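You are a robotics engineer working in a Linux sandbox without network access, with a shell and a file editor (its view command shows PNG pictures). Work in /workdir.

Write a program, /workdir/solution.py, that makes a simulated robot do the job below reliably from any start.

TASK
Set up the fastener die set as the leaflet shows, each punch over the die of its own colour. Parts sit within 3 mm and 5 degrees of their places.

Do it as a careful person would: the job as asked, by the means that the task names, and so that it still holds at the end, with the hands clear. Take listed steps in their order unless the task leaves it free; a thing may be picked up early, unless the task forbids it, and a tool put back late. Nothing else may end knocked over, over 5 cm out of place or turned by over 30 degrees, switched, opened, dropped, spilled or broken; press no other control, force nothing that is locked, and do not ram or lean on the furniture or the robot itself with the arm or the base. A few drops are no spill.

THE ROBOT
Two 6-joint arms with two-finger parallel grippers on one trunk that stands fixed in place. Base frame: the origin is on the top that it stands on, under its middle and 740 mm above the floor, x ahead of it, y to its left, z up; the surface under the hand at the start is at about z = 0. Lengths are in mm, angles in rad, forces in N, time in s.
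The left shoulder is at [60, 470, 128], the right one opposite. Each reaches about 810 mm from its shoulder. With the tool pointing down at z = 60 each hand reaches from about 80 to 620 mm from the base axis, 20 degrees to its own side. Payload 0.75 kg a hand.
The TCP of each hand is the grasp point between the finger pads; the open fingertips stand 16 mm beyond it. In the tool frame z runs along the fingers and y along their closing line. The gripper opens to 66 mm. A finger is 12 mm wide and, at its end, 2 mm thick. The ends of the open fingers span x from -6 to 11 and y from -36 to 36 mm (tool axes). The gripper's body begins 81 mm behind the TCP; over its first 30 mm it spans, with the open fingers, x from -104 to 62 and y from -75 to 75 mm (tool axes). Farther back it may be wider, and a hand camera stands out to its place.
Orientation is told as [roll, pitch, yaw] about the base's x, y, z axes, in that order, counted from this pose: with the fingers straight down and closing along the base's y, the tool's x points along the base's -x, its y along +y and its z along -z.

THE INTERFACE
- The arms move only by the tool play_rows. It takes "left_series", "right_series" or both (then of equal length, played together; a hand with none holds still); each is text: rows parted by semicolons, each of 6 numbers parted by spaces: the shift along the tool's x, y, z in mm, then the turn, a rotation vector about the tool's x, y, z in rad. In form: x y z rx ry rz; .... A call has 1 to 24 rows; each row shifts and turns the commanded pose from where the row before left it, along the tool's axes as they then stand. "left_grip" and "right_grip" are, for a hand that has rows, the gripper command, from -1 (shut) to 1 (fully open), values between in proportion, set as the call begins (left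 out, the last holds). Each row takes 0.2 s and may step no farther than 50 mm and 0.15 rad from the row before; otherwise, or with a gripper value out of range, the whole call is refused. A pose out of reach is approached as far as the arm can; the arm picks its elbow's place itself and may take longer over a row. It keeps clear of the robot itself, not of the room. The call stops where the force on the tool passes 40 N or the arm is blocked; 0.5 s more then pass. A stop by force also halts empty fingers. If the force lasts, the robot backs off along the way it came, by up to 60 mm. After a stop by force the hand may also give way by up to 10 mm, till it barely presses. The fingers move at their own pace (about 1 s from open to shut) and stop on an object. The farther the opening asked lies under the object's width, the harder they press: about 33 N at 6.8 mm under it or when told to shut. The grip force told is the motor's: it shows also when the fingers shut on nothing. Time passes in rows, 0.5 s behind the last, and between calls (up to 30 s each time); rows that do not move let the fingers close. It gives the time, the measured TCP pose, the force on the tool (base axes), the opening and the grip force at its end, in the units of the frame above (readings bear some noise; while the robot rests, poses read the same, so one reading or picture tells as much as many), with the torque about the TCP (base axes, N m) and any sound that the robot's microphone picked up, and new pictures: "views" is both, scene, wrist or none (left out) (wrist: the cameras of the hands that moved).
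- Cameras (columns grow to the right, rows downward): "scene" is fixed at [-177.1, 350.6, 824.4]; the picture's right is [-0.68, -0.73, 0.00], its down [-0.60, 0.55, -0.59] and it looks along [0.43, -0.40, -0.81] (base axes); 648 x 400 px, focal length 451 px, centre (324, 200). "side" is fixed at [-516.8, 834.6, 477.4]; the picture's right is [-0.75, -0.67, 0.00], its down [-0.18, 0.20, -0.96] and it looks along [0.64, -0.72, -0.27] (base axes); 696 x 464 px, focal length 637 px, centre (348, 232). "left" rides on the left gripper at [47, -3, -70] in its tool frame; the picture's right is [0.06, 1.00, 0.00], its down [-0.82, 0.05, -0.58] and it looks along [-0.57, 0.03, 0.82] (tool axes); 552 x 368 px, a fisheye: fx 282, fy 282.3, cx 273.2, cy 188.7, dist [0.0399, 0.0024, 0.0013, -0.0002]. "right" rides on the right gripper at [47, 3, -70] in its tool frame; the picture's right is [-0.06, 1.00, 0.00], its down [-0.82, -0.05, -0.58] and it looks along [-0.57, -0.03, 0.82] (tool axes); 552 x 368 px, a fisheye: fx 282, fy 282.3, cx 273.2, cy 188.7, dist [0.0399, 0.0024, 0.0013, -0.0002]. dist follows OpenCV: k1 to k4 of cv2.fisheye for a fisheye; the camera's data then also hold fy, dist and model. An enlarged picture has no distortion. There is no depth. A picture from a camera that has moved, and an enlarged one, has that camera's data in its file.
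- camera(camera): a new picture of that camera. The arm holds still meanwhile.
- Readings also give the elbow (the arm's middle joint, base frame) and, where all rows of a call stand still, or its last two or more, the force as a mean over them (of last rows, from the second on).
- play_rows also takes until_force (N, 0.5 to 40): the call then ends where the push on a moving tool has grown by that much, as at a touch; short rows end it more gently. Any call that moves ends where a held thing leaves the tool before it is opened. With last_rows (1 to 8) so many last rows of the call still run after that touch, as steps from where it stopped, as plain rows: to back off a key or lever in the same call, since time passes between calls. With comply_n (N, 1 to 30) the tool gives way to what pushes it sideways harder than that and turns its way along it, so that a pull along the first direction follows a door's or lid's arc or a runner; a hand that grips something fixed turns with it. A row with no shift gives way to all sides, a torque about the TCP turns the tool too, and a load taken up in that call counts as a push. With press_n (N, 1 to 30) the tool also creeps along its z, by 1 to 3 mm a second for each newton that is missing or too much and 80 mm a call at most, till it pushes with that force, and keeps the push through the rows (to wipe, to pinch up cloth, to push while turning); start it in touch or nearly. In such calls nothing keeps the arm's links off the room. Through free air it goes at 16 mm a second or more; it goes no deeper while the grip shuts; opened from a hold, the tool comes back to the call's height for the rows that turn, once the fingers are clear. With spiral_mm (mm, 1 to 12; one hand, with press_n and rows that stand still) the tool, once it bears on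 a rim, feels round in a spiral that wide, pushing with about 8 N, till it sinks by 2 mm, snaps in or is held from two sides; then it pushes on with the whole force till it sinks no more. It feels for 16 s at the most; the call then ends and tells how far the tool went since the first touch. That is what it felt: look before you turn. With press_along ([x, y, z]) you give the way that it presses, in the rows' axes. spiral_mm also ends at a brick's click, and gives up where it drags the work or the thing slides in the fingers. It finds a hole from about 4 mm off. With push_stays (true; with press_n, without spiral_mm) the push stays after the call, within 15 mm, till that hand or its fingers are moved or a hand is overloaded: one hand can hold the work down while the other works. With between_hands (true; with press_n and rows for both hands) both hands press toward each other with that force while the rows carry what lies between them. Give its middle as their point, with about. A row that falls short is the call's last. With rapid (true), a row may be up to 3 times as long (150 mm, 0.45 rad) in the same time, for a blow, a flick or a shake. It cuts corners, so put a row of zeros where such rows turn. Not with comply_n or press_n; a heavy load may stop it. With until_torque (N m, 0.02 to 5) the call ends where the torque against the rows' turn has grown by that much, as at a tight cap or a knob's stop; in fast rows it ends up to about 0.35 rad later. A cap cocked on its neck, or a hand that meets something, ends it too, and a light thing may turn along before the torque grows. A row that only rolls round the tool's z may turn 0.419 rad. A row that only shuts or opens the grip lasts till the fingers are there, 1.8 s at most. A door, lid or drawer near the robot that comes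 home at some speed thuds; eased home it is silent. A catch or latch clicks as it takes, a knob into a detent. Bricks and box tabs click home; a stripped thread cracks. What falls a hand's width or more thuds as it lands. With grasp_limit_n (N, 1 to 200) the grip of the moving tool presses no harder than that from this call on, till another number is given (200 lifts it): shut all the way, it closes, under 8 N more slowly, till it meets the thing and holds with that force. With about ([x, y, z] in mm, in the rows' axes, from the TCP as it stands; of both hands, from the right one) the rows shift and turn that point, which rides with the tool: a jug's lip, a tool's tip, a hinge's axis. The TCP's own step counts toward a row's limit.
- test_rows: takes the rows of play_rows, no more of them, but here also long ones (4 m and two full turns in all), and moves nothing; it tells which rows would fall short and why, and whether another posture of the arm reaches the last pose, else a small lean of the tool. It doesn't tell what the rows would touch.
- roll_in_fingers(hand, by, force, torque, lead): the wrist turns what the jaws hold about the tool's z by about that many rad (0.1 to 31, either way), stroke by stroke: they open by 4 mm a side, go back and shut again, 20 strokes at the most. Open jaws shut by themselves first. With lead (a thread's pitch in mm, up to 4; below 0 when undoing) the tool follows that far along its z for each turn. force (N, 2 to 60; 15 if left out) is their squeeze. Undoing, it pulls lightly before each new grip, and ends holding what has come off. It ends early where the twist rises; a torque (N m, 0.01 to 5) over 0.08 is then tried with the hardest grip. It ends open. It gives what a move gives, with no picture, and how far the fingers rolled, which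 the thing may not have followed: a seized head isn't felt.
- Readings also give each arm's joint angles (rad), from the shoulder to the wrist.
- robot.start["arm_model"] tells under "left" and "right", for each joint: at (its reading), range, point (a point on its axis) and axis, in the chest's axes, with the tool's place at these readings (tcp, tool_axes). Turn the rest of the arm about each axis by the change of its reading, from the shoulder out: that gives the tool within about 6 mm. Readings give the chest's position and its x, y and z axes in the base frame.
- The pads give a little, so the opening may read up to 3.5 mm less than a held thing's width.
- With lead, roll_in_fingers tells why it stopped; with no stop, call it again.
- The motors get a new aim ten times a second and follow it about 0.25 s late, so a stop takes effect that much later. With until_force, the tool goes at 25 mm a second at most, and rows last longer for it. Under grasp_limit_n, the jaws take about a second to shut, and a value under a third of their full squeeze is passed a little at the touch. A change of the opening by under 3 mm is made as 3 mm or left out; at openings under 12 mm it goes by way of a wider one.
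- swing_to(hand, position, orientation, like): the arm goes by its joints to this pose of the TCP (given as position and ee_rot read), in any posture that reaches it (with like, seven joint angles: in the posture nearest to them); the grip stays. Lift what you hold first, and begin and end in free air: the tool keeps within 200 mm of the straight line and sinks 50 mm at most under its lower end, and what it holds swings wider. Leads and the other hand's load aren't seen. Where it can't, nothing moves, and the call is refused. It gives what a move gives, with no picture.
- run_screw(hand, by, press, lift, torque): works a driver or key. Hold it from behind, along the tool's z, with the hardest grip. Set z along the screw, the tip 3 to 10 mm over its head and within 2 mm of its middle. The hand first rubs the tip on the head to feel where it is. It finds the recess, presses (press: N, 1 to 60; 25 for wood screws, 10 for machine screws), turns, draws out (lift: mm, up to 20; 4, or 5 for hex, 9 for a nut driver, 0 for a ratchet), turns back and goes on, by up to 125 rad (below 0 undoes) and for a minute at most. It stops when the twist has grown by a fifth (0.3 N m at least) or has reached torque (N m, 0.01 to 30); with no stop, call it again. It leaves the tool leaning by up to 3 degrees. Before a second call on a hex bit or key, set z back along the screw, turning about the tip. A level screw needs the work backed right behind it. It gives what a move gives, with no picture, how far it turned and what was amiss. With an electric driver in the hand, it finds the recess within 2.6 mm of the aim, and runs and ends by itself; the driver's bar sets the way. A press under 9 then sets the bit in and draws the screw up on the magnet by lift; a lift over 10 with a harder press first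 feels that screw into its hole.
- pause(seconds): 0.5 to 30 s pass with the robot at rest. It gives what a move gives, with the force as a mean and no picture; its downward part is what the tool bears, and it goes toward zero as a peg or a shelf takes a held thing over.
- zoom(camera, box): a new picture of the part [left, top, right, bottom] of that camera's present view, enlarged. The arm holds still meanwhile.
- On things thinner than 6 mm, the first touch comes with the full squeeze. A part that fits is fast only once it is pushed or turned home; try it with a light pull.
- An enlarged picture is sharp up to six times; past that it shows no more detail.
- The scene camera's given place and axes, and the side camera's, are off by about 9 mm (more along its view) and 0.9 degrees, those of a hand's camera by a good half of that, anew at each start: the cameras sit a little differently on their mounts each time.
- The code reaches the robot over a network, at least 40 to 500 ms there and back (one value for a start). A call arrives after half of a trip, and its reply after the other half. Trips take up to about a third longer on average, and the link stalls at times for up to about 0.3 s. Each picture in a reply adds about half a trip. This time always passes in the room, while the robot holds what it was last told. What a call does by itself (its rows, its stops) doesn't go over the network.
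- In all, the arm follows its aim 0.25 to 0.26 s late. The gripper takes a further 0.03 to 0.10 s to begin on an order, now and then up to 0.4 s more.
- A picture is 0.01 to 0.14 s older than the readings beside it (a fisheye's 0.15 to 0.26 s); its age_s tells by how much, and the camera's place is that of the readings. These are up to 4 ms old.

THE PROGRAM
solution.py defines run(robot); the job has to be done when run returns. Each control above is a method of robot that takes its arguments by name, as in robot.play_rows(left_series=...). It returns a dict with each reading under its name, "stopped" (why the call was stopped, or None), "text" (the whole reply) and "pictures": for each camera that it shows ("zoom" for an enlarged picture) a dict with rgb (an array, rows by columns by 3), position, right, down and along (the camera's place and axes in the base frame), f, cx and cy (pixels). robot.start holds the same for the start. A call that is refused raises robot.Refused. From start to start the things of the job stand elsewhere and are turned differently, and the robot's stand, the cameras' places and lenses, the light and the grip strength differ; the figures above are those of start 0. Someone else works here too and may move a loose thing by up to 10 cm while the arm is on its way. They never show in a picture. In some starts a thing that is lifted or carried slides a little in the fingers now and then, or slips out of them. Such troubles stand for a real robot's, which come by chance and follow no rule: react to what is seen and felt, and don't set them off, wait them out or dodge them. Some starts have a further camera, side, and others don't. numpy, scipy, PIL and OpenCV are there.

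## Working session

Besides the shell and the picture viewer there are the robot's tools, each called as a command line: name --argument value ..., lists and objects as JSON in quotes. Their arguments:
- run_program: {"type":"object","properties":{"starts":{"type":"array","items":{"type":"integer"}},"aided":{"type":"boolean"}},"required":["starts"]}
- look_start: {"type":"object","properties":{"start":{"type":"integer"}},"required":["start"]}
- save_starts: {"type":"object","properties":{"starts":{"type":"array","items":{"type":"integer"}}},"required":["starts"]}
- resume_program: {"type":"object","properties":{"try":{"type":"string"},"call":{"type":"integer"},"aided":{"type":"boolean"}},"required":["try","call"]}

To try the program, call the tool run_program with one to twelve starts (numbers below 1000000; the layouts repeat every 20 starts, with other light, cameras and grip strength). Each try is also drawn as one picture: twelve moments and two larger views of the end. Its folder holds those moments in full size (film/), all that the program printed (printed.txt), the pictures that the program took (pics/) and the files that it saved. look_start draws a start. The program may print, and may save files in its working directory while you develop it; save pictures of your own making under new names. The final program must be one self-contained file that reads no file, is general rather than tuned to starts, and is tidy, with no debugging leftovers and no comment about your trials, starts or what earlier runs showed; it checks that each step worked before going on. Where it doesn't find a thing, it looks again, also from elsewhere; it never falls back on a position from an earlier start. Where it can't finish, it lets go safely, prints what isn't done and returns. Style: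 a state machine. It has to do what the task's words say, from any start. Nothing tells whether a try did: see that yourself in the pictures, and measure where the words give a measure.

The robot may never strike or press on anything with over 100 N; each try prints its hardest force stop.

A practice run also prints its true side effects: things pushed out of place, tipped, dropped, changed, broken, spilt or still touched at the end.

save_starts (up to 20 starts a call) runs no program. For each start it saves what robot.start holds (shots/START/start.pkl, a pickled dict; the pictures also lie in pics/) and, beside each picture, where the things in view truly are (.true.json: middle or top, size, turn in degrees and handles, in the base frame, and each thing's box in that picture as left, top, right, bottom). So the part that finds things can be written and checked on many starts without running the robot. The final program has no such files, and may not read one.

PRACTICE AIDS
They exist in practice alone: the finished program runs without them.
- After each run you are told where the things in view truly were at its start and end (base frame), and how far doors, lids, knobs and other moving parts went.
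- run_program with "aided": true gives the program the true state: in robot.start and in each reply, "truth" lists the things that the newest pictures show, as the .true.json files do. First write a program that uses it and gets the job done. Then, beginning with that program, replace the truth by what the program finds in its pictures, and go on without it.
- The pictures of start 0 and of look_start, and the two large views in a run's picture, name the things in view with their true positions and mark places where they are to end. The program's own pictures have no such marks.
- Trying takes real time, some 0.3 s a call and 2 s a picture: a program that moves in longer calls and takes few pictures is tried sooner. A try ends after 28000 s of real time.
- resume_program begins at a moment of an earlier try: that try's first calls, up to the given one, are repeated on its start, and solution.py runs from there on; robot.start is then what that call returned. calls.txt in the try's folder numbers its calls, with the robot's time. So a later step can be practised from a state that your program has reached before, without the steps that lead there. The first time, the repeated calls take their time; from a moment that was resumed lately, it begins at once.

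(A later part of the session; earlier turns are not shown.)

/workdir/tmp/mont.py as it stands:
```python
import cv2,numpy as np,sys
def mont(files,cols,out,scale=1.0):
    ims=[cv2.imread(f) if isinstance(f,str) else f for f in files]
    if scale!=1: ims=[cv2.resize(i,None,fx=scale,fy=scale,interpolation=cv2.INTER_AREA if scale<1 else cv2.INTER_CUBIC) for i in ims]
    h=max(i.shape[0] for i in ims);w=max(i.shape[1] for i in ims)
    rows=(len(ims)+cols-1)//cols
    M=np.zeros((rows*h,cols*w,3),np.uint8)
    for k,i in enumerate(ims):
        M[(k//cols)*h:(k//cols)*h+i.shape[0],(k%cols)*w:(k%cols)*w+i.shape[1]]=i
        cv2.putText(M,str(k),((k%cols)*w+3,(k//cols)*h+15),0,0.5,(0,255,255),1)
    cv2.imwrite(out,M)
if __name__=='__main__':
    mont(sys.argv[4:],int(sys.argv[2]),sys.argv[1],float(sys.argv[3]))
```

```bash
cd /workdir && cat src/90_job* && cat dev/e9.py dev/log.py dev/resume.py && ls runs | tail -15 && ls runs/030_*7006* | head; df -h /workdir | tail -1
```

```text
# ---------------------------------------------------------------- the job, as a state machine

State = enum.Enum("State", "FIND_BASE CALIBRATE SURVEY FIND_PARTS CHOOSE APPROACH GRASP CARRY INSERT "
                           "SET_DOWN RELEASE VERIFY RECOVER FINISH DONE")
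MOST_SETBACKS = 30
MOST_MOVES = 40


class Job:
    """Each state has a method of its name, which does that step, checks it and returns the next state.
    A step that did not work raises Trouble and leads to RECOVER."""

    def __init__(self, robot):
        self.driver = Driver(robot)
        self.bench = Bench(self.driver)
        self.views = []         # the latest wide views of the table
        self.lost_at = None     # where to search first for a part that has gone
        self.part = None        # the part that is being moved
        self.take = self.leave = None       # the grasps at which it is taken up and put down
        self.stop = None        # the station on the table that it goes to, or None for its seat
        self.held = None        # its pose in the tool's frame while it is in the hand
        self.verified = 0       # how many parts were seated at the last check of the whole set
        self.setbacks = self.moves = self.searches = self.tries = 0

    def run(self, state=State.FIND_BASE):
        while state is not State.DONE:
            try:
                state = getattr(self, state.name.lower())()
            except SETBACKS as trouble:
                print(f"{state.name}: {trouble}")
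                self.setbacks += 1
                state = State.RECOVER if self.setbacks < MOST_SETBACKS + 4 * self.holding() else State.FINISH

    # -------- getting to know the table

    def find_base(self):
        for _ in range(3):
            self.bench.find_base()
            if self.bench.base is not None:
                return State.CALIBRATE
        print("The die base was not found.")
        return State.FINISH

    def calibrate(self):
        """Done from high up at first, and from closer by once the leaflet's place is known."""
        bench = self.bench
        for arm in sorted(bench.arms, key=lambda arm: arm is not bench.working):
            bench.calibrate(arm, 5 if bench.leaflet is None else 8)
            if len(bench.calibration.sightings[arm]) < 3:
                raise Trouble(f"the {arm.name} hand's camera has not seen the base well enough")
        for view in self.views:
            view.T = view.arm.tool_at(view.q) @ view.arm.mount
        return State.SURVEY if bench.leaflet is None else State.FIND_PARTS

    def survey(self):
        bench, first = self.bench, self.bench.leaflet is None
        around, self.lost_at = self.lost_at, None
        self.views = bench.survey(around)
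        if around is None:
            self.searches += 1
            bench.map_table(self.views)
            for part in bench.parts:
                if not part.seated:
                    part.T = None
        return State.CALIBRATE if first else State.FIND_PARTS

    def find_parts(self):
        views, self.views = self.views, []
        self.bench.find_parts(views)
        if all(part.T is not None for part in self.bench.parts):
            self.searches = 0
            return State.CHOOSE
        return State.SURVEY if self.searches < 3 else State.CHOOSE

    # -------- moving one part

    def choose(self):
        """The next part of the leaflet's steps, or before it one that is in the way."""
        bench = self.bench
        due = next((part for part in bench.parts if not part.seated), None)
        if (due is None or due.shape is PLATE) and self.verified < sum(part.seated for part in bench.parts):
            return State.VERIFY
        self.moves += 1
        if due is None or due.T is None or self.moves > MOST_MOVES or self.setbacks >= MOST_SETBACKS:
            return State.FINISH
        loose = [part for part in bench.parts if not part.seated and part.T is not None and part is not due]
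        hindering = [part for part in loose if WORK_ZONE.moved(bench.base).distance(part.T[:3, 3]) < 4]
        if not hindering:
            self.part, (self.take, self.stop) = due, plan_seating(bench, due)
            if self.take is not None:
                return State.APPROACH
            nearness = lambda part: distance_to(part.solids(), np.array([due.T, bench.seat_of(due)])[:, :3, 3]).min()
            hindering = sorted((part for part in loose if nearness(part) < 80), key=nearness)
        for part in hindering:
            self.part, (self.take, self.stop) = part, plan_clearing(bench, part)
            if self.take is not None:
                return State.APPROACH
        print(f"No way found so far to bring the {due.name} to its seat.")
        bench.leeway += 2
        self.lost_at, due.T = due.T[:3, 3], None
        return State.SURVEY if bench.leeway < 9 else State.FINISH

    def approach(self):
        bench, part, take = self.bench, self.part, self.take
        bench.go(take.arm, take.arm.joints_for(take.tool(take.rise)), take.opening, LOWEST_AIR)
        T = bench.sight_resting(part, take.T)
        if T is None:
            raise Trouble(f"the {part.name} is not where it was")
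        moved = differs(take.T, T, 5)
        part.T = take.T = T
        return State.CHOOSE if moved else State.GRASP

    def grasp(self):
        driver, part, take, arm = self.driver, self.part, self.take, self.take.arm
        driver.straight(arm, take.tool(24), 7)
        driver.settle(arm, take.tool(24), 0.12 * (take.opening - part.shape.width), 3)
        driver.straight(arm, take.tool(), 4)
        driver.settle(arm, take.tool(), 1.0, 1.2)
        if norm(change_to(arm.tool, take.tool())[:3]) > 3 + self.bench.leeway:
            raise Trouble(f"the fingers did not get around the {part.name}")
        driver.grip(arm, 0)
        self.held, self.tries = squared(inv(arm.tool) @ take.T), 0
        if not self.holding():
            self.held = None
            raise Trouble(f"the fingers did not close on the {part.name}")
        part.T, arm.load = None, part.solids(self.held)
        driver.straight(arm, shifted(arm.tool, take.rise * take.up), 6)
        return State.CARRY

    def holding(self):
        return self.held is not None and -5 < self.take.arm.opening - self.part.shape.width < 3

    def look_in_hand(self):
        """Bring the held part's pose up to date; tell whether it has slid."""
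        arm, before = self.take.arm, self.held
        self.driver.rest()
        if not self.holding():
            raise Trouble(f"the {self.part.name} has slipped out of the fingers")
        spreads = [np.kron(np.eye(2), arm.tool[:3, :3]) * [shift, 0.8, shift, 0.015, turn, 0.015]
                   for shift, turn in ((1.2, 0.04), (5, 0.25), (8, 0.7))]
        fit = self.bench.sight(self.part, arm.tool @ before, spreads)
        if fit.support > 0.52:
            self.held = inv(arm.tool) @ fit.T
            arm.load = self.part.solids(self.held)
        return differs(before, self.held, 3)

    def carry(self):
        """Bring the part over its place, by the hold that the hand turns out to have."""
        bench, part, arm = self.bench, self.part, self.take.arm
        self.look_in_hand()
        station = Station(bench, part, self.stop.T, self.held) if self.stop else seat_station(bench, part, self.held)
        if self.tries > 3 or self.setbacks > MOST_SETBACKS or not np.isfinite(station.least.min()):
            station = self.stop = refuge(bench, part, self.held)
            if station is None:
                raise Trouble(f"there is no place to put the {part.name} down")
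        station.costs[arm] += self.tries * bench.chance.random(station.costs[arm].shape)     # try again another way
        self.leave = station.grasp(arm, 0)
        bench.go(arm, arm.joints_for(self.leave.tool(self.leave.rise)), None, LOWEST_AIR)
        if self.look_in_hand() and self.tries < 6:
            self.tries += 1
            return State.CARRY
        return State.INSERT if self.stop is None else State.SET_DOWN

    def aim_at(self, T):
        """Have the grasp at the goal put the part at T, turned about its axis as it is held now."""
        now = self.take.arm.tool @ self.held
        if self.part.shape is PLATE:
            self.leave.T = T if T[:3, 0] @ now[:3, 0] > 0 else half_turned(T)
        else:
            self.leave.T = pose(T[:3, 3], turn_onto(now[:3, 2], T[:3, 2]) @ now[:3, :3])
        self.leave.hold = inv(self.held)

    def insert(self):
        driver, part, leave, arm = self.driver, self.part, self.leave, self.take.arm
        driver.straight(arm, leave.tool(part.depth + 8), 5)
        self.aim_at(self.bench.sight_seat(part))
        self.look_in_hand()
        self.aim_at(leave.T)
        opening, pressed = arm.opening, False
        driver.settle(arm, leave.tool(part.depth + 3), 0.5, 1.3)
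        for height in [*np.arange(part.depth - 5.5, 3, -14), -1]:
            if arm.opening < opening - 2:
                raise Trouble(f"the {part.name} has slipped in the fingers")
            short = driver.sink(arm, leave.tool(height))
            pressed |= arm.force[2] > 13
            if short > 3.5 and self.tries >= 2:
                driver.feel_for_hole(arm)
                short, pressed = driver.sink(arm, leave.tool(height)), True
            if short > 3.5:
                raise Trouble(f"the {part.name} did not slide into its seat")
        if pressed and self.look_in_hand():
            raise Trouble(f"the {part.name} was pushed aside in the fingers")
        return State.RELEASE

    def set_down(self):
        driver, leave, arm = self.driver, self.leave, self.take.arm
        self.aim_at(self.stop.T)
        driver.straight(arm, leave.tool(6), 7)
        driver.settle(arm, leave.tool(5), 1.2, 1.5)
        if driver.sink(arm, leave.tool(-1)) > 4.5 + 2 * self.tries:
            raise Trouble(f"the {self.part.name} did not get down to the table")
        return State.RELEASE

    def release(self):
        part, leave, arm = self.part, self.leave, self.take.arm
        self.held, arm.load = None, []
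        self.driver.grip(arm, leave.opening)
        self.driver.straight(arm, leave.tool(leave.rise), 6)
        T = self.bench.sight_resting(part, leave.T)
        if T is None:
            raise Trouble(f"the {part.name} did not stay where it was put")
        part.T, part.seated = T, self.stop is None and part.matches(T, leave.T)
        self.part, self.bench.leeway = None, 0.0
        return State.CHOOSE

    # -------- checking, recovering and ending

    def verify(self):
        """Look over all that is seated, before the plate covers it and at the end."""
        astray = self.bench.astray()
        self.verified = sum(part.seated for part in self.bench.parts) - len(astray)
        for part in astray:
            print(f"The {part.name} is not in its seat any more.")
            part.T, part.seated, self.lost_at = None, False, self.bench.base[:3, 3]
        return State.SURVEY if astray else State.CHOOSE

    def recover(self):
        bench, arm = self.bench, self.bench.working
        self.driver.rest()
        self.driver.anchor(arm)
        self.tries += 1
        if self.part is not None and not self.holding():
            self.lost_at = arm.tool[:3, 3]
            self.driver.grip(arm, max(arm.opening, self.part.shape.width + GAPS[-1]))
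            self.part.T, self.part, self.held, arm.load = None, None, None, []
        if arm.tool[2, 3] < 150:
            self.driver.straight(arm, shifted(arm.tool, min(150 - arm.tool[2, 3], 90) * EZ), 6, free=False)
        if self.held is not None:
            return State.CARRY
        return State.FIND_BASE if bench.base is None else State.CALIBRATE if bench.leaflet is None else State.SURVEY

    def finish(self):
        try:
            if self.held is not None:
                self.driver.touch_down(self.take.arm)
                self.driver.grip(self.take.arm, self.take.opening)
                self.held, self.take.arm.load = None, []
                self.driver.straight(self.take.arm, shifted(self.take.arm.tool, LIFT * EZ), 6)
            for arm in sorted(self.bench.arms, key=lambda arm: arm is not self.bench.working):
                self.bench.park(arm)
        except SETBACKS as trouble:
            print(f"FINISH: {trouble}")
        undone = [part.name for part in self.bench.parts if not part.seated]
        print("Not in place: " + ", ".join(undone) + "." if undone else "The die set is set up.")
        return State.DONE


def run(robot):
    Job(robot).run()
def _d(c): return (np.asarray(c)*[1,1,1,57.3,57.3,57.3]).round(1)
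def _wrap(cls,name,after,before=None):
    f=getattr(cls,name)
    def g(self,*a,**k):
        if before: before(self,*a,**k)
        r=f(self,*a,**k); after(r,self,*a,**k); return r
    setattr(cls,name,g)
def _t():
    return next(d['t'] for n,k,d in LOG[0].log[::-1] if 't' in d)
def _snap(job):
    b=job.bench
    EXTRA.setdefault('snaps',[]).append(dict(call=len(LOG[0].log)-1,state=TAG[0],x=None if b.calibration is None else b.calibration.x.copy(),base=b.base,leaflet=b.leaflet,wood={p.name:T for p,T in b.wood.items()},beyond=[(s.T,s.half) for s in b.beyond],bare=b.bare,
        parts=[(p.T,p.seated) for p in b.parts],part=job.part and job.part.name,held=job.held,q=[a.q.copy() for a in b.arms],working=b.working.name))
for _s in State:
    if _s is not State.DONE:
        def _b(self,_s=_s):
            TAG[0]=_s.name.lower(); _snap(self); say('==',_s.name,self.part.name if self.part else '','t=%d cpu=%d'%(_t(),time.process_time()))
        _wrap(Job,_s.name.lower(),lambda *a:None,_b)
_wrap(Bench,'sight',lambda r,s,part,T,*a,**k:say('  sight',part.name,'v%d'%(len(VIEWS)-1),'sup %.2f seen %.2f'%(r.support,r.seen),_d(change_to(T,r.T))))
_wrap(Bench,'sight_seat',lambda r,s,part,*a,**k:say('  seat','v%d'%(len(VIEWS)-1),_d(change_to(s.base@part.seat,r))))
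_wrap(Bench,'find_parts',lambda r,s,*a,**k:say('  found',*['%s %s %d'%(p.name,p.T[:3,3].round(),57.3*angle(p.T[:3,2],EZ)) if p.T is not None else p.name+' MISSING' for p in s.parts if not p.seated],[p.name for p in s.wood]))
_wrap(Driver,'settle',lambda r,s,arm,T,*a,**k:say('  settle',_d(change_to(T,arm.tool)),'F',arm.force))
_wrap(Driver,'straight',lambda r,s,arm,T,*a,**k:say('  straight z=%.1f'%T[2,3],_d(change_to(T,arm.tool)),'F',arm.force))
_wrap(Driver,'grip',lambda r,s,arm,o,*a,**k:say('  grip',o,arm.opening))
def _ch(r,job):
    if r is State.APPROACH:
        g=job.take; say('  plan',job.part.name,g.arm.name,'beta %d'%np.degrees(np.arctan2(-g.hold[0,2],-g.hold[2,2])),'open',g.opening,'stop',None if job.stop is None else job.stop.T[:3,3].round())
_wrap(Job,'choose',_ch)
_print=print
def print(*a,**k):
    _print(*a,**k)
    if 'file' not in k: say('!!',*a)
run=logged(run)
_fo=finish_of
def finish_of(views,solids):
    r=_fo(views,solids); t=np.vstack([v.tones[np.any([v.hull_mask(s.hull()) for s in solids],axis=0)&(v.hidden==0)]-v.table_tones for v in views]).mean(0)
    say('  finish',r,len(solids),solids[0].T[:3,3].round(),t); return r
_rc=recognise
def recognise(views,spot,parts,axes):
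    r=_rc(views,spot,parts,axes); say('  recog',[v.index for v in views],spot.round(),len(axes),(round(float(r[0]),2),r[1] and r[1].name)); return r
import pickle,time,traceback
np.set_printoptions(precision=2,suppress=True,linewidth=200)
class Logged:
    def __init__(s,r):
        s.r=r; s.start=r.start; s.Refused=r.Refused; s.log=[('start',{},s.strip(r.start))]; s.truth={}; s.note(r.start)
    def note(s,r):
        for t in r.get('truth') or []: s.truth[t['name']]=t
    def strip(s,r):
        d=dict(r); d['pictures']={k:{a:b for a,b in v.items() if a!='rgb'} for k,v in (r.get('pictures') or {}).items()}; return d
    def __getattr__(s,name):
        def f(**k):
            t=time.time(); r=getattr(s.r,name)(**k); d=s.strip(r); d['wall']=time.time()-t; d['cpu']=time.process_time(); s.log.append((name,k,d)); s.note(r); return r
        return f
LOG=[]
def say(*a):
    with open('say.txt','a') as f: print(len(LOG[0].log)-1 if LOG else '',*a,file=f)
VIEWS=[]
_look=Bench.look
def _look2(self,points):
    v=_look(self,points); arm=v.arm; VIEWS.append(dict(arm=arm.name,q=v.q,T=v.T.copy(),opening=arm.opening,hidden=cv2.imencode('.png',v.hidden)[1],call=len(LOG[0].log)-1,tag=TAG[0])); v.index=len(VIEWS)-1; return v
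Bench.look=_look2
cv2.setNumThreads(1)
_learn=Bench.learn
def _learn2(self,view,fit):
    say('learn',view.arm.name,view.T[:3,3].round(),'sup %.2f seen %.2f'%(fit.support,fit.seen),change_to(self.base,fit.T)*[1,1,1,57,57,57]); _learn(self,view,fit)
    EXTRA['cal']=(self.calibration.x.copy(),self.base.copy())
Bench.learn=_learn2
TAG=['']
EXTRA={}
def logged(main):
    def run(robot):
        r=Logged(robot); LOG.append(r)
        try: main(r)
        except Exception: say(traceback.format_exc()); print('CRASH',traceback.format_exc()[-150:])
        finally:
            pickle.dump(r.log,open('log.pkl','wb')); pickle.dump((VIEWS,EXTRA),open('views.pkl','wb'))
    return run
def resumed(robot):
    import json,glob
    run,call=json.load(open('/workdir/tmp/resume.json')); run='/workdir/runs/'+run
    L=pickle.load(open(run+'/log.pkl','rb')); V,E=pickle.load(open(run+'/views.pkl','rb')); st=L[0][2]
    for h in ('left','right'): st['pictures'][h]['rgb']=cv2.imread(sorted(glob.glob(run+'/pics/*_%s.png'%h))[0])[:,:,::-1]
    robot.start=st; robot.log[0]=('start',{},robot.strip(st)); job=Job(robot); b=job.bench; s=[s for s in E['snaps'] if s['call']==call and s['state']=='choose'][0]
    b.calibration=Calibration(b.arms,s['base']); b.calibration.x=s['x']
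    for a,e in zip(b.arms,s['x'][3:].reshape(2,-1)): a.correct(e*ARM_SPREAD)
    b.base,b.leaflet,b.bare=s['base'],s['leaflet'],s['bare']; b.wood={p:s['wood'][p.name] for p in (HOLDER,REST) if p.name in s['wood']}
    b.beyond=[Solid(T,h,opaque=False) for T,h in s['beyond']]
    for p,(T,se) in zip(b.parts,s['parts']): p.T,p.seated=T,se
    b.working=b.arms[s['working']=='right']; job.driver.call('pause',seconds=.5)
    return job
run=logged(lambda robot: resumed(robot).run(State.CHOOSE))
028_start5006
028_start5008
028_start5013
028_start5015
028_start5019
029_start7000
029_start7001
029_start7002
029_start7003
029_start7004
030_start7005
030_start7006
030_start7007
030_start7008
030_start7009
calls.txt
film
film.png
pics
printed.txt
solution.py
/dev/vda        252G  9.1G   73G  12% /
```

```bash
cd /workdir && cat src/30_models* src/20_view* && cat dev/dl.py
```

```text
# ---------------------------------------------------------------- the things on the table

# The die base's frame: x from the SNAP socket to the RIVET socket, y away from the labels, z up from the table.
SOCKET_X = {"snap": -34.0, "eyelet": 0.0, "rivet": 34.0}
POST_X = (-68.0, 68.0)
SOCKET_FLOOR, BASE_TOP, POST_TOP, POST_RADIUS = 12.0, 22.0, 95.0, 5.9
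PLATE_BOTTOM, PLATE_TOP = 62.0, 76.0
BASE_SOLIDS = [box((-112, -36, 0), (112, 36, 13)), box((-88, -34, 0), (88, 34, BASE_TOP))] + [
    rod((x, 0, 0), (x, 0, POST_TOP), POST_RADIUS) for x in POST_X]
WORK_ZONE = box((-88, -32, 0), (88, 32, 120))      # no loose part may be here while the set is put together


def base_edges(eye):
    flange = rectangle_edge((0, 0, 11.5), 111.75, 35.8, 6)
    edges = [flange[(np.abs(flange[:, 0]) > 90) | (flange[:, 1] * eye[1] > 34 * 34)],
             rectangle_edge((0, 0, BASE_TOP), 87.8, 33.9, 6)]
    for x in SOCKET_X.values():
        edges += [ring_edge((x, 0, BASE_TOP - 1), 10.75, 24), rectangle_edge((x, -25, BASE_TOP + 0.55), 15, 4.55, 4)]
    for x in POST_X:
        edges += [flank_edges(eye, x, POST_RADIUS, BASE_TOP, POST_TOP - 5, 6), ring_edge((x, 0, POST_TOP), 4.25, 14)]
    edges += [ring_edge((x, y, 13), 4.3, 8) for x in (-100, 100) for y in (-22, 22)]
    edges = np.vstack(edges)
    for x in POST_X:
        edges = edges[~behind_cylinder(edges[:, :3], eye, x, POST_RADIUS - 0.3, BASE_TOP, POST_TOP - 2)]
    return edges


class Turned:
    """A round part about its middle, z along its axis: cylinders as (radius, low, high) and further rims as
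    (radius, z). The fingers take it at grip_z, or up to grip_shift nearer to the end that they come from."""

    turns = np.array([pose(rotation=rot(turn * DEG * EZ)) for turn in range(0, 360, 10)])      # leave it the same
    rolls = [0]

    def __init__(self, cylinders, rims, grip_z, grip_shift, reversible=False):
        self.cylinders, self.grip_z, self.grip_shift, self.reversible = cylinders, grip_z, grip_shift, reversible
        self.width = 2 * cylinders[0][0]
        self.half_height = max(high for _, _, high in cylinders)
        self.solids = [rod(low * EZ, high * EZ, radius) for radius, low, high in cylinders]
        rims = list(rims) + [(radius, z) for radius, *ends in cylinders for z in ends]
        self.rims = np.vstack([ring_edge(z * EZ, radius, int(3.5 * radius)) for radius, z in rims])

    def edges(self, eye):
        rims = self.rims[np.abs((unit(eye - self.rims[:, :3]) * self.rims[:, 3:]).sum(1)) < 0.88]
        return self.in_front(np.vstack([rims] + [flank_edges(eye, 0, *each, 2) for each in self.cylinders]), eye)

    def in_front(self, edges, eye):
        return edges[~np.any([behind_cylinder(edges[:, :3], eye, 0, radius - 0.05, low + 0.05, high - 0.05)
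                              for radius, low, high in self.cylinders], axis=0)]

    @staticmethod
    def spread(T, shift, turn):
        """The changes of pose that show: a turn about its own axis does not."""
        spread = np.zeros((6, 5))
        spread[:3, :3], spread[3:, 3:] = shift * np.eye(3), turn * T[:3, :2]
        return spread


class Spring(Turned):
    """Of a spring only the outline is used."""

    def edges(self, eye):
        edges = super().edges(eye)
        return self.in_front(edges, 2 * edges[:, :3] - eye)


class Plate:
    """The punch plate about its middle, x along it. The hand may roll a little about x to get into a gap."""

    turns = np.array([pose(), half_turned(pose())])
    rolls = np.array([0, -5, 5, -9, 9]) * DEG
    width, half_height, grip_z, grip_shift, reversible = 42.0, 7.0, 0.0, 1.5, True
    solids = [box((-86, -21, -7), (86, 21, 7))]
    holes = np.vstack([ring_edge((x, 0, 6.8), 6.3, 20) for x in POST_X]
                      + [ring_edge((x, 0, 6.8), 5.15, 20) for x in SOCKET_X.values()])

    def edges(self, eye):
        return np.vstack([box_edges(eye, (86, 21, 6.8), 4), self.holes])

    @staticmethod
    def spread(T, shift, turn):
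        spread = np.zeros((6, 6))
        spread[:3, :3], spread[3:, 3:] = shift * np.eye(3), turn * T[:3, :3]
        return spread


def die_shape(*dish_radii):
    return Turned([(10, -11, 11), (9, -12, 12)], [(radius, 12) for radius in dish_radii], 0, 6.5)


PUNCH = Turned([(9.5, 4.25, 17.7), (8, 10, 19.25), (5, -17.2, 4.25), (3.5, -19.25, -17)], [], 11.25, 1.5)
SPRING = Spring([(10.8, 18.7, 19.7), (10.8, -19.7, -18.7), (10.35, -18.9, 18.9)], [], 0, 8, True)
PLATE = Plate()
PLAIN_DIE = die_shape()
DIES = {"snap": die_shape(7.5), "eyelet": die_shape(7), "rivet": die_shape(4)}
FINISHES = {"silver": (0.05, 0.02), "black": (-0.9, 0), "brass": (-0.3, 0.38), "blue": (-0.55, -0.34)}    # light, warm


def resting(shape, T):
    """The pose T of a part, raised or lowered until the part touches the table."""
    return shifted(T, -min(solid.moved(T).hull()[:, 2].min() for solid in shape.solids) * EZ)


class Prop:
    """A loose thing that is not part of the set, about the middle of its foot: boxes and further solids."""

    def __init__(self, name, boxes, more=()):
        self.name, self.boxes, self.solids = name, boxes, boxes + list(more)

    def edges(self, eye):
        edges = [(solid.T, box_edges(apply(inv(solid.T), eye), solid.half, 6)) for solid in self.boxes]
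        return np.vstack([np.hstack([apply(T, edge[:, :3]), edge[:, 3:] @ T[:3, :3].T]) for T, edge in edges])


BOARD = pose((0, -96, 0), rot(-28 * DEG * EX))
LEAFLET = Prop("leaflet", [box((-210, -96, 0), (210, 97, 4)), box((-210, 0, 0), (210, 4, 300)).moved(BOARD)],
               [box((-160, 0, 0), (160, 150, 220)).moved(BOARD)])
HOLDER = Prop("punch holder", [box((-65, -22, 0), (65, 22, 34))])
REST = Prop("plate rest", [box((-55, -30, 0), (-43, 30, 12)), box((43, -30, 0), (55, 30, 12)),
                           box((-43, -7, 0), (43, 7, 5))])


class Part:
    """A part of the set: where it is (T, None while unknown), its seat in the base's frame, and how far it
    slides from where it enters that seat."""

    def __init__(self, name, shape, finish, x, bottom, entry):
        self.name, self.shape, self.finish = name, shape, finish
        self.seat, self.depth = pose((x, 0, bottom + shape.half_height)), entry - bottom
        self.T = None
        self.seated = False

    def solids(self, T=None):
        return placed(self.shape.solids, self.T if T is None else T)

    def matches(self, T, seat):
        """Whether the part at T is well within what is allowed of a seat."""
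        ends = [(x, 0, 0) for x in POST_X] if self.shape is PLATE else [(0, 0, 0)]
        off = norm(apply(T, ends)[:, None] - apply(seat, ends)).min(1).max()
        lean = angle(T[:3, 2], seat[:3, 2])
        return off < 2.2 and (lean < 4.5 * DEG or self.shape.reversible and lean > 175.5 * DEG)


def parts_in_order():
    """The parts in the order of the leaflet's steps."""
    kinds = list(zip(SOCKET_X, ("silver", "brass", "black"), SOCKET_X.values()))
    sides = zip(("left", "right"), POST_X)
    return ([Part(f"{kind} die", DIES[kind], finish, x, SOCKET_FLOOR, BASE_TOP) for kind, finish, x in kinds]
            + [Part(f"{side} spring", SPRING, "blue", x, BASE_TOP, POST_TOP) for side, x in sides]
            + [Part("punch plate", PLATE, "red", 0, PLATE_BOTTOM, POST_TOP)]
            + [Part(f"{kind} punch", PUNCH, finish, x, PLATE_TOP - 23.5, PLATE_TOP) for kind, finish, x in kinds])


# ---------------------------------------------------------------- pictures and edge fitting

EDGE_HALF = 0.015      # contrast per pixel at which an edge counts half
EDGE_BINS = 8
SHAPE_TOLERANCE = 0.12
# Each colour's green and warm tone, in light that leaves the table neither warm nor cold.
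COLOURS = [("green", 0.2, 0), ("grey", 0.02, -0.03), ("grey", 0.04, 0.1), ("wood", 0.07, 0.3), ("brass", 0.22, 0.4),
           ("red", -0.35, 0.45), ("blue", -0.04, -0.33)]


def camera_pose(picture):
    u, _, v = np.linalg.svd(np.array([picture[k] for k in ("right", "down", "along")], float).T)
    return pose(picture["position"], u @ v)


def sample(image, uv):
    uv = np.asarray(uv, np.float32)
    flat = uv.reshape(-1, 2)
    padded = np.zeros((max(1, -(-len(flat) // 1024)) * 1024, 2), np.float32)
    padded[:len(flat)] = np.clip(flat, -1e4, 1e4)
    out = cv2.remap(image, padded.reshape(-1, 1024, 2), None, cv2.INTER_LINEAR, borderMode=cv2.BORDER_REPLICATE)
    return out.reshape((-1,) + image.shape[2:])[:len(flat)].reshape(uv.shape[:-1] + image.shape[2:])


class View:
    """A picture without distortion, and the pose T of its camera."""

    def __init__(self, picture, T=None, usual_table=(4.9, 0, 0)):
        self.rgb = np.ascontiguousarray(picture["rgb"], np.uint8)
        self.T = camera_pose(picture) if T is None else T
        self.f = float(picture["f"])
        self.centre = np.array([picture["cx"], picture["cy"]], float) - 0.5
        self.size = np.array(self.rgb.shape[1::-1])
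        self.hidden = np.zeros(self.rgb.shape[:2], np.uint8)
        self.usual_table = usual_table
        self._edge_maps = {}

    @property
    def tones(self):
        """How light, how green and how warm each pixel is."""
        r, g, b = cv2.split(np.log(cv2.GaussianBlur(self.rgb.astype(np.float32), (0, 0), 0.8) + 25))
        return cv2.merge([(r + g + b) / 3, g - (r + b) / 2, (r - b) / 2])

    def table_tones(self):
        """How light and how warm the table looks."""
        tones = self.tones[::4, ::4]
        green = tones[(tones[..., 1] > 0.15) & (np.abs(tones[..., 2]) < 0.16)]
        return np.float32(np.median(green, axis=0) * [1, 0, 1] if len(green) > 2000 else self.usual_table)

    def colours(self):
        light, green, warm = cv2.split(self.tones - self.table_tones)
        nearest = np.argmin([(green - g) ** 2 + (warm - w) ** 2 for _, g, w in COLOURS], axis=0)
        return np.uint8(np.where((nearest <= 2) & (light < -0.6), len(COLOURS), nearest))

    def coloured(self, *names):
        """The pixels that have one of the named colours; a dark grey or green is 'black'."""
        return np.array([name in names for name, _, _ in COLOURS] + ["black" in names])[self.colours]

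    def coils(self):
        """The inside of blue patches. Edges there are left out, or a spring's coils would be taken for its ends."""
        blue = cv2.morphologyEx(np.uint8(self.coloured("blue")), cv2.MORPH_CLOSE, np.ones((7, 7), np.uint8))
        return cv2.erode(blue, cv2.getStructuringElement(cv2.MORPH_ELLIPSE, (7, 7)))

    def project(self, points):
        q = apply(inv(self.T), points)
        return q[..., :2] / np.maximum(q[..., 2:], 1.0) * self.f + self.centre

    def rays(self, uv):
        n = (np.asarray(uv, float) - self.centre) / self.f
        return unit(np.concatenate([n, np.ones(n.shape[:-1] + (1,))], -1)) @ self.T[:3, :3].T

    def pixels_per_mm(self, point):
        return self.f / max(apply(inv(self.T), point)[2], 1.0)

    def shows(self, uv):
        inside = np.all((uv > 2) & (uv < self.size - 3), axis=-1)
        return inside & (sample(self.hidden, uv) == 0)

    def hull_mask(self, points, grow=0):
        """The pixels covered by the convex hull of points."""
        mask = np.zeros_like(self.hidden)
        depth = apply(inv(self.T), points)[:, 2] - 10
        front = depth > 0
        share = depth[front, None, None] / (depth[front, None, None] - depth[~front, None])
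        cuts = points[front, None] + share * (points[~front] - points[front, None])
        points = np.vstack([points[front], cuts.reshape(-1, 3)])
        if len(points) >= 3:
            hull = cv2.convexHull(np.clip(self.project(points), -1e5, 1e5).round().astype(np.int32))
            cv2.fillConvexPoly(mask, hull, 255)
            if grow >= 1:
                cv2.polylines(mask, [hull], True, 255, int(2 * grow))
        return mask

    def hide(self, points, grow=0):
        self.hidden = self.hidden | self.hull_mask(points, grow)
        self._edge_maps = {}

    def edge_maps(self, cell):
        """Coarse maps of edge strength, one for each direction of the edge's normal."""
        if cell not in self._edge_maps:
            small = cv2.GaussianBlur(self.tones, (0, 0), 0.3 * cell)
            gx, gy = (cv2.Sobel(small, cv2.CV_32F, *d) / 8 for d in ((1, 0), (0, 1)))
            xx, yy, xy = (gx * gx).sum(2), (gy * gy).sum(2), (gx * gy).sum(2)
            power = np.hypot(xx - yy, 2 * xy)
            strength, twice = power / (power + EDGE_HALF ** 2), np.arctan2(2 * xy, xx - yy)
            maps = []
            for k in range(EDGE_BINS):
                layer = strength * np.cos(twice - np.float32(2 * np.pi * k / EDGE_BINS)).clip(-0.3, 1)
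                layer[self.coils > 0], layer[self.hidden > 0] = 0, 0.1
                maps.append(cv2.GaussianBlur(layer, (0, 0), 0.45 * cell)[::cell, ::cell])
            self._edge_maps[cell] = np.array(maps)
        return self._edge_maps[cell]

    def edges_across(self, uv, normals, reach):
        """The strongest edges on the lines through uv along normals: their offsets and strengths."""
        steps = np.arange(-reach - 2, reach + 3)
        along = normals[:, ::-1] * [1, -1]
        lines = uv[:, None] + steps[None, :, None] * normals[:, None]
        tones = sum(sample(self.tones, lines + k * along[:, None]) for k in (-1.5, 0, 1.5)) / 3
        slope = norm(tones[:, 2:] - tones[:, :-2]) / 2
        before, here, after = slope[:, :-2], slope[:, 1:-1], slope[:, 2:]
        peak = (here > before) & (here >= after) & (self.shows(lines) & (sample(self.coils, lines) == 0))[:, 2:-2]
        offset = steps[2:-2] + np.clip(0.5 * (after - before) / np.maximum(2 * here - before - after, 1e-9), -1, 1)
        strength = np.where(peak, here ** 2 / (here ** 2 + EDGE_HALF ** 2), 0)
        best = np.argsort(-strength, axis=1)[:, :5]
        return np.take_along_axis(offset, best, 1), np.take_along_axis(strength, best, 1)


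def line_edge(a, b, spacing):
    """Samples along a straight edge: rows of point and direction."""
    a, b = np.array(a, float), np.array(b, float)
    count = max(2, int(norm(b - a) / spacing))
    t = (np.arange(count)[:, None] + 0.5) / count
    return np.hstack([a + t * (b - a), np.tile(unit(b - a), (count, 1))])


def ring_edge(centre, radius, count):
    t = (np.arange(count) + 0.5) * 2 * np.pi / count
    c, s, zero = np.cos(t), np.sin(t), np.zeros(count)
    return np.hstack([np.array(centre) + radius * np.c_[c, s, zero], np.c_[-s, c, zero]])


def rectangle_edge(centre, half_x, half_y, spacing):
    corners = np.array(centre) + np.array([[-1, -1, 0], [1, -1, 0], [1, 1, 0], [-1, 1, 0]]) * [half_x, half_y, 0]
    return np.vstack([line_edge(corners[i - 1], corners[i], spacing) for i in range(4)])


def box_edges(eye, half, spacing):
    """The top edges of a box about the origin, and those of its bottom edges that face eye."""
    top, bottom = (rectangle_edge(z * EZ, *half[:2], spacing) for z in (half[2], -half[2]))
    return np.vstack([top, bottom[((eye - bottom[:, :3]) * np.cross(bottom[:, 3:], EZ)).sum(1) > 0]])


def flank_edges(eye, x, radius, low, high, spacing):
    """The two outlines of an upright cylinder at (x, 0), seen from eye."""
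    away = np.hypot(eye[0] - x, eye[1])
    if away < radius * 1.05:
        return np.zeros((0, 6))
    toward, half = np.arctan2(eye[1], eye[0] - x), np.arccos(radius / away)
    feet = [x * EX + radius * heading(toward + side * half) for side in (-1, 1)]
    return np.vstack([line_edge(foot + low * EZ, foot + high * EZ, spacing) for foot in feet])


def behind_cylinder(points, eye, x, radius, low, high):
    """Which points an upright cylinder at (x, 0) hides from eye."""
    d = eye - points
    p = points[:, :2] - [x, 0]
    rise = np.where(np.abs(d[:, 2]) < 1e-6, 1e-6, d[:, 2])
    t = np.sort([(low - points[:, 2]) / rise, (high - points[:, 2]) / rise], axis=0).clip(0, 1)
    nearest = np.clip(-(p * d[:, :2]).sum(1) / np.maximum((d[:, :2] ** 2).sum(1), 1e-9), t[0], t[1])
    return (t[1] - t[0] > 1e-4) & (norm(p + nearest[:, None] * d[:, :2]) < radius)


class Fit:
    """A model's pose T found in a view. support is the share of its edges that the picture bears out,
    seen the share that lay in sight, and weight the inverse covariance of a change of T."""

    def __init__(self, T, support=0.0, seen=0.0, weight=np.zeros((6, 6))):
        self.T, self.support, self.seen, self.weight = T, support, seen, weight

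    @property
    def score(self):
        return self.support * self.seen + 0.3 * (1 - self.seen)


def project_edges(view, model, T):
    """A model's edge samples in the picture: points, pixels and normals."""
    edges = model(apply(inv(T), view.T[:3, 3]))
    points = apply(T, edges[:, :3])
    uv = view.project(points)
    tangent = unit(view.project(apply(T, edges[:, :3] + 0.05 * edges[:, 3:])) - uv)
    return points, uv, tangent[:, ::-1] * [1, -1]


def measure_edges(view, model, T, blur):
    """For each edge sample in sight: how many pixels a change of T moves it, the offsets and strengths of the
    picture's edges near it, and the picture's scale. Last comes the number of all samples."""
    points, uv, normals = project_edges(view, model, T)
    shown = view.shows(uv)
    points, uv, normals = points[shown], uv[shown], normals[shown]
    q = apply(inv(view.T), points)
    scale = view.f / q[:, 2]
    pull = np.c_[normals, -(normals * q[:, :2]).sum(1) / q[:, 2]] * scale[:, None] @ view.T[:3, :3].T
    reach = int(2.5 * np.clip(blur * view.pixels_per_mm(T[:3, 3]), 1, 40)) + 2
    offset, strength = view.edges_across(uv, normals, reach)
    return np.hstack([pull, np.cross(points - T[:3, 3], pull)]), offset, strength, scale, [len(shown)]


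def refine(views, model, T, spread, blur, anchor=None):
    """Pull a model onto the pictures' edges. The columns of spread are the changes of the pose that are
    to be expected about anchor; blur is how many millimetres off the edges may lie at first."""
    anchor = T if anchor is None else anchor
    spread = np.diag(spread) if np.ndim(spread) == 1 else spread
    x = np.linalg.lstsq(spread, change_to(anchor, T), rcond=None)[0]
    finest = max(0.9 / max(view.pixels_per_mm(T[:3, 3]) for view in views), SHAPE_TOLERANCE)
    blur = max(blur, 1.5 * finest)
    for stage in np.geomspace(blur, 1.3 * finest, 2 + int(np.log2(blur / finest))):
        T = nudged(anchor, spread @ x)
        measured = [measure_edges(view, model, T, stage) for view in views]
        full, offset, strength, scale, counts = map(np.concatenate, zip(*measured))
        if len(full) < 8:
            return Fit(T)
        J, step = full @ spread, np.zeros(len(x))
        for narrowing in (1, 1, 0.7, 0.55):
            width = np.maximum(max(narrowing * stage, SHAPE_TOLERANCE) * scale, 0.9)
            near = strength * np.exp(-0.5 * ((offset - (J @ step)[:, None]) / width[:, None]) ** 2)
            total = near.sum(1)
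            aim = (near * offset).sum(1) / (total + 1e-9)
            w = total / (total + 0.15) / (1.5 * width) ** 2
            step = np.linalg.solve(J.T @ (J * w[:, None]) + np.eye(len(x)), J.T @ (w * aim) - x)
        x = x + step
    return Fit(nudged(anchor, spread @ x), float(near.max(1).mean()), len(full) / counts.sum(),
               full.T @ (full * w[:, None]))


def polish(views, model, fit, spread, anchor=None, tries=10):
    """Try a fit again from poses that look much the same: close edges are easily taken for one another."""
    anchor = fit.T if anchor is None else anchor
    spread = np.diag(spread) if np.ndim(spread) == 1 else spread
    for noise in np.random.default_rng(0).normal(size=(tries, spread.shape[1])):
        leeway = np.linalg.cholesky(np.linalg.inv(0.004 * spread.T @ fit.weight @ spread + np.eye(len(noise))))
        other = refine(views, model, nudged(fit.T, 0.7 * spread @ leeway @ noise), spread, 1.0, anchor)
        fit = max(fit, other, key=lambda fit: fit.score)
    return fit


def slide(view, model, T, n, cell):
    """How well a model's edges match the picture when shifted by -n to n cells of so many pixels."""
    _, uv, normals = project_edges(view, model, T)
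    maps = view.edge_maps(cell)
    padded = np.pad(maps, ((0, 0), (2 * n + 1,) * 2, (2 * n + 1,) * 2), constant_values=0.1)
    at = np.clip(np.round(uv / cell), -n - 1, np.array(maps.shape[:0:-1]) + n).astype(int) + n + 1
    bins = np.round(np.arctan2(normals[:, 1], normals[:, 0]) * EDGE_BINS / np.pi).astype(int) % EDGE_BINS
    total = np.zeros((2 * n + 1,) * 2, np.float32)
    for k, (u, v) in zip(bins, at):
        total += padded[k, v:v + 2 * n + 1, u:u + 2 * n + 1]
    return total / len(uv)


def peaks(scores, count, size):
    """The rows and columns of the highest peaks of a map."""
    found = np.argwhere(scores >= cv2.dilate(scores, np.ones((size, size), np.uint8)))
    return found[np.argsort(-scores[tuple(found.T)])[:count]]


import glob,json,pickle,sys,os,time
for _f in sorted(glob.glob('/workdir/src/*.py')): exec(compile(open(_f).read(),_f,'exec'))
sys.path.insert(0,'/workdir/tmp')
from mont import mont
np.set_printoptions(precision=2,suppress=True,linewidth=170)
def loadpic(fn):
    d=json.load(open(fn.replace('.png','.json'))); d['rgb']=cv2.imread(fn)[:,:,::-1]; return d
def zooms(run):
    """(file, last readings, kwargs) for each zoom in an explib log"""
    L=pickle.load(open(run+'/log.pkl','rb')); fs=sorted(glob.glob(run+'/pics/*_zoom.png'),key=lambda f:int(os.path.basename(f).split('_')[0])); out=[]; last=None
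    for n,k,d in L:
        if 'left_position' in d: last=d
        if n=='zoom': out.append((fs[len(out)],last,k))
    return out
def draw(view,model,T,im=None,col=(0,0,255),k=1):
    if im is None: im=cv2.resize(view.rgb[:,:,::-1],None,fx=k,fy=k,interpolation=cv2.INTER_CUBIC)
    for u in project_edges(view,model,T)[1]:
        if abs(u).max()<5000: cv2.circle(im,tuple((((u+.5)*k-.5)*16).round().astype(int).tolist()),16,col,-1,cv2.LINE_AA,4)
    return im
def shapefit(make,params,data,iters=6,spread=[10,10,10,.05,.05,.05],widths=(2,1.5,1.2,1,1,1,1,1,1,1,1,1)):
    """make(params)->model(eye)->(edges,visible mask); data: [[view,T]]"""
    names=list(params)
    for it in range(iters):
        H=np.eye(len(names))*0.5; g=np.zeros(len(names)); sup=[]
        m=make(params)
        def vis(eye):
            e,k=m(eye); return e[k]
        for d in data:
            v=d[0]; f=refine(v,vis,d[1],spread,2); d[1]=T=f.T; sup.append(f.support)
            eye=apply(inv(T),v.T[:3,3]); e,k=m(eye)
            P,uv,n=project_edges(v,vis,T)
            Js=np.array([((v.project(apply(T,make({**params,a:params[a]+.01})(eye)[0][k,:3]))-uv)*n).sum(1)/.01 for a in names]).T
            S=np.diag(spread) if np.ndim(spread)==1 else spread
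            Jp=np.array([((v.project(apply(nudged(T,c*1e-3),e[k,:3]))-uv)*n).sum(1)/1e-3 for c in S.T]).T
            o,s=v.edges_across(uv,n,6); near=s*np.exp(-.5*(o/widths[it])**2); t=near.sum(1); aim=(near*o).sum(1)/(t+1e-9); w=t/(t+.15)
            A=Jp.T@(Jp*w[:,None])+np.eye(Jp.shape[1]); C=Js.T@(Jp*w[:,None]); Ai=np.linalg.inv(A)
            H+=Js.T@(Js*w[:,None])-C@Ai@C.T; g+=Js.T@(w*aim)-C@Ai@(Jp.T@(w*aim))
        st=np.linalg.solve(H,g); params={a:float(params[a]+x) for a,x in zip(names,st)}
    print(np.mean(sup).round(3),{a:round(x,2) for a,x in params.items()})
    return params
def aims(run,name):
    """per call: index, control, aims of rows, q after"""
    L=pickle.load(open(run+'/log.pkl','rb')); st=L[0][2]; a=Arm(name,st); out=[]; C=None
    for i,(n,k,d) in enumerate(L):
        if 'left_position' not in d: continue
        a.update(d); A=[]
        if n=='swing_to' and k['hand']==name: C=pose(k['position'],Rotation.from_euler('xyz',k['orientation']).as_matrix()@TOOL_DOWN); A=[a.read_joints(C)]
        elif n=='play_rows' and name+'_series' in k:
            for r in k[name+'_series'].split(';'):
                r=np.array(r.split(),float); C=C@pose(r[:3],rot(r[3:])); A.append(a.read_joints(C))
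        elif C is not None: A=[a.read_joints(C)]
        if A: out.append((i,n,np.array(A),a.q.copy(),d))
    return a,out
def truth(s):
    out=[]
    for f in glob.glob(f'/workdir/shots/{s%20}/pics/*.true.json'):
        for t in json.load(open(f))['things']:
            if not any(o['name']==t['name'] and norm(np.array(o['centre'])-t['centre'])<3 for o in out): out.append(t)
    return out
def load(run,tag=None):
    """bench with a dummy driver + its views (as recorded)"""
    L=pickle.load(open(run+'/log.pkl','rb')); V,E=pickle.load(open(run+'/views.pkl','rb'))
    class R: start=L[0][2]
    for h in ('left','right'):
        f=sorted(glob.glob(run+'/pics/*_%s.png'%h)); R.start['pictures'][h]['rgb']=cv2.imread(f[0])[:,:,::-1] if f else np.zeros((368,552,3),np.uint8)
    d=Driver(R); b=Bench(d); fs=sorted(glob.glob(run+'/pics/*_zoom.png'),key=lambda f:int(os.path.basename(f).split('_')[0])); out=[]
    for i,(f,m) in enumerate(zip(fs,V)):
        if tag is not None and not (i in tag if not isinstance(tag,str) else m['tag'].startswith(tag)): continue
        a=d.arms[m['arm']=='right']; v=View(loadpic(f),m['T'],d.table_tones[a]); v.arm=a; v.q=m['q']; v.index=i; v.tag=m['tag']; v.meta=m
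        if 'hidden' in m: v.hidden=cv2.imdecode(m['hidden'],0)
        else:
            for h in finger_hulls(m['opening']): v.hide(apply(a.tool_at(v.q),h),.05*v.f)
            for s in b.robot_solids(a)+a.moving_solids(v.q)[:1]: v.hide(s.hull())
        out.append(v)
    return b,out,E
def bgr(v):
    im=v.rgb[:,:,::-1].copy(); im[cv2.morphologyEx(v.hidden,cv2.MORPH_GRADIENT,np.ones((2,2),np.uint8))>0]=(255,0,255); return im
def rtruth(run,last=False):
    """things seen during an aided run (first or last sighting)"""
    L=pickle.load(open(run+'/log.pkl','rb')); out=[]
    for n,k,d in (L[::-1] if last else L):
        for t in d.get('truth') or []:
            same=[o for o in out if o['name']==t['name']]
            if not same or t['name'] in('die spring','leaflet') and len(same)<2 and norm(np.array(same[0]['centre'])-t['centre'])>15: out.append(t)
    return out
def loadcal(run,tag=None):
    b,V,E=load(run,tag); x,b.base=E['cal']
    for a,e in zip(b.arms,x[3:].reshape(2,-1)): a.correct(e*ARM_SPREAD)
    return b,V,E
def planrgb(V,z=0):
    tot=np.zeros(PLAN.shape,np.float32); c=np.zeros(PLAN.shape[:2]+(1,),np.float32)
    for v in V:
        uv=v.project(PLAN+z*EZ); s=v.shows(uv)[...,None]; tot+=sample(v.rgb,uv)[...,::-1]*s; c+=s
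    return (tot/np.maximum(c,1)).astype(np.uint8)
def planpx(p): return tuple(int(round(x)) for x in (np.array(p[:2])-PLAN[0,0,:2])/PLAN_CELL)
def closeups(r):
    b,V,E=loadcal(r,'spot')
    for v in V:
        for so in LEAFLET.solids: v.hide(so.moved(E['leaflet']).hull(),5) if apply(inv(E['leaflet']@BOARD),v.T[:3,3])[1]>0 else 0
    return b,[[v for v in V if v.tag=='spot%02d'%k] for k in range(len(E['spots']))],E
def nm(t): return t['name'][:2]+t['name'].split()[1][:2]
def show(run,ids,out='tmp/v.png',cols=4,scale=.55):
    b,V,E=load(run,list(ids)); ims=[]
    for v in V:
        im=bgr(v); cv2.putText(im,'%d %s'%(v.index,v.tag),(5,25),0,.8,(0,255,255),2); ims.append(im)
    grid(ims,out,cols,scale)
def grid(ims,out='tmp/v.png',cols=4,scale=.55):
    ims=[cv2.resize(i,None,fx=scale,fy=scale,interpolation=cv2.INTER_AREA) for i in ims]
    while len(ims)%cols: ims.append(ims[0]*0)
    cv2.imwrite(out,np.vstack([np.hstack(ims[i:i+cols]) for i in range(0,len(ims),cols)]))
def restore(b,s):
    """put a bench into the state of a snapshot"""
    if s['x'] is not None:
        for a,e in zip(b.arms,s['x'][3:].reshape(2,-1)): a.correct(e*ARM_SPREAD)
    b.base,b.leaflet,b.bare=s['base'],s['leaflet'],s['bare']; b.wood={p:s['wood'][p.name] for p in (HOLDER,REST) if p.name in s['wood']}
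    b.beyond=[Solid(T,h,opaque=False) for T,h in s['beyond']]
    for p,(T,se) in zip(b.parts,s['parts']): p.T,p.seated=T,se
    for a,q in zip(b.arms,s['q']): a.q=q
    b.working=b.arms[s['working']=='right']
def snap_at(E,call): return [s for s in E['snaps'] if s['call']<call][-1]
def part(b,name): return next(p for p in b.parts if p.name==name)
def report(b,p,T,n=3):
    H=holds_of(p.shape,0)
    for arm in b.arms:
        sol=b.solids(arm,p); parts=np.tile(T@p.shape.turns,(len(H),1,1)); tools=parts@np.repeat(H,len(p.shape.turns),0); q=arm.joints_for(tools)
        ok=np.nonzero((arm.slack(q)>-.1)&(tools[:,2,2]<-.2))[0]
        if not len(ok): continue
        c=arm.room(q[ok],sol,p.shape.width+6,False); sol=sol+[GUARDED_FOOT]; o=np.argsort(-np.minimum(c.min(1),100*arm.slack(q[ok])))[:n]; k=len(p.shape.turns)
        for i in o: print(arm.name,ok[i]//k//72,(ok[i]//k%72)*5-180,q[ok[i]],'slack %.2f'%arm.slack(q[ok[i]]),c[i].min().round(1),sol[c[i].argmin()].half)
```

```bash
cd /workdir && R=runs/030_start7006; cat $R/printed.txt | cut -c1-200; grep -n zoom $R/calls.txt | awk '{print NR": "$0}' | cut -c1-140 | awk 'NR>150' | head -120; ls $R/pics | tail -5
```

```text
INSERT: the rivet punch did not slide into its seat
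The punch plate is not in its seat any more.
The snap punch is not in its seat any more.
The eyelet punch is not in its seat any more.
The die set is set up.
151: 585:585 900.9 s zoom
152: 589:589 906.5 s zoom
153: 593:593 912.6 s zoom
154: 597:597 919.5 s zoom
155: 601:601 924.8 s zoom
156: 602:602 925.0 s zoom
157: 603:603 925.1 s zoom
158: 607:607 931.3 s zoom
159: 608:608 931.4 s zoom
160: 609:609 931.6 s zoom
161: 614:614 939.9 s zoom
162: 615:615 940.1 s zoom
163: 616:616 940.2 s zoom
164: 620:620 944.8 s zoom
165: 621:621 945.0 s zoom
166: 622:622 945.2 s zoom
167: 626:626 952.6 s zoom
168: 630:630 959.4 s zoom
169: 634:634 964.1 s zoom
170: 638:638 973.6 s zoom
171: 639:639 973.8 s zoom
172: 640:640 973.9 s zoom
173: 644:644 980.6 s zoom
174: 645:645 980.8 s zoom
175: 646:646 980.9 s zoom
176: 651:651 990.6 s zoom
177: 652:652 990.8 s zoom
178: 657:657 1002.0 s zoom
179: 661:661 1024.0 s zoom
180: 662:662 1024.2 s zoom
181: 663:663 1024.3 s zoom
182: 664:664 1024.5 s zoom
183: 665:665 1024.6 s zoom
184: 666:666 1024.8 s zoom
185: 667:667 1025.0 s zoom
186: 668:668 1025.1 s zoom
187: 672:672 1032.1 s zoom
188: 673:673 1032.3 s zoom
189: 674:674 1032.4 s zoom
190: 675:675 1032.6 s zoom
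191: 676:676 1032.8 s zoom
192: 681:681 1044.8 s zoom
193: 682:682 1044.9 s zoom
194: 683:683 1045.1 s zoom
195: 684:684 1045.2 s zoom
196: 685:685 1045.4 s zoom
197: 690:690 1056.8 s zoom
198: 691:691 1057.0 s zoom
199: 692:692 1057.2 s zoom
200: 696:696 1062.7 s zoom
201: 697:697 1062.9 s zoom
202: 701:701 1067.7 s zoom
203: 705:705 1089.2 s zoom
204: 706:706 1089.3 s zoom
205: 707:707 1089.5 s zoom
206: 708:708 1089.7 s zoom
207: 709:709 1089.8 s zoom
208: 710:710 1090.0 s zoom
209: 711:711 1090.1 s zoom
210: 712:712 1090.3 s zoom
211: 713:713 1090.5 s zoom
212: 717:717 1096.6 s zoom
213: 718:718 1096.8 s zoom
214: 719:719 1096.9 s zoom
215: 720:720 1097.1 s zoom
216: 721:721 1097.2 s zoom
217: 722:722 1097.4 s zoom
218: 723:723 1097.6 s zoom
219: 724:724 1097.7 s zoom
220: 728:728 1103.7 s zoom
221: 729:729 1103.8 s zoom
222: 730:730 1104.0 s zoom
223: 731:731 1104.2 s zoom
224: 732:732 1104.3 s zoom
225: 733:733 1104.5 s zoom
226: 734:734 1104.6 s zoom
227: 735:735 1104.8 s zoom
228: 736:736 1104.9 s zoom
229: 740:740 1110.9 s zoom
230: 741:741 1111.0 s zoom
231: 742:742 1111.2 s zoom
232: 743:743 1111.3 s zoom
233: 744:744 1111.5 s zoom
234: 745:745 1111.7 s zoom
235: 746:746 1111.8 s zoom
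236: 747:747 1112.0 s zoom
237: 752:752 1120.7 s zoom
238: 753:753 1120.9 s zoom
239: 754:754 1121.0 s zoom
240: 755:755 1121.2 s zoom
241: 759:759 1127.9 s zoom
242: 760:760 1128.1 s zoom
243: 761:761 1128.2 s zoom
244: 762:762 1128.4 s zoom
245: 766:766 1163.7 s zoom
246: 767:767 1163.8 s zoom
247: 768:768 1164.0 s zoom
248: 769:769 1164.2 s zoom
249: 770:770 1164.3 s zoom
250: 771:771 1164.5 s zoom
251: 772:772 1164.6 s zoom
252: 773:773 1164.8 s zoom
253: 774:774 1165.0 s zoom
254: 775:775 1165.1 s zoom
255: 776:776 1165.3 s zoom
256: 777:777 1165.5 s zoom
257: 778:778 1165.6 s zoom
258: 779:779 1165.8 s zoom
259: 780:780 1165.9 s zoom
260: 781:781 1166.1 s zoom
261: 782:782 1166.2 s zoom
262: 783:783 1166.4 s zoom
263: 784:784 1166.6 s zoom
264: 785:785 1166.7 s zoom
265: 786:786 1166.9 s zoom
266: 787:787 1167.0 s zoom
267: 791:791 1172.6 s zoom
268: 792:792 1172.8 s zoom
269: 793:793 1172.9 s zoom
270: 794:794 1173.1 s zoom
988_zoom.png
993_zoom.json
993_zoom.png
999_zoom.json
999_zoom.png
```

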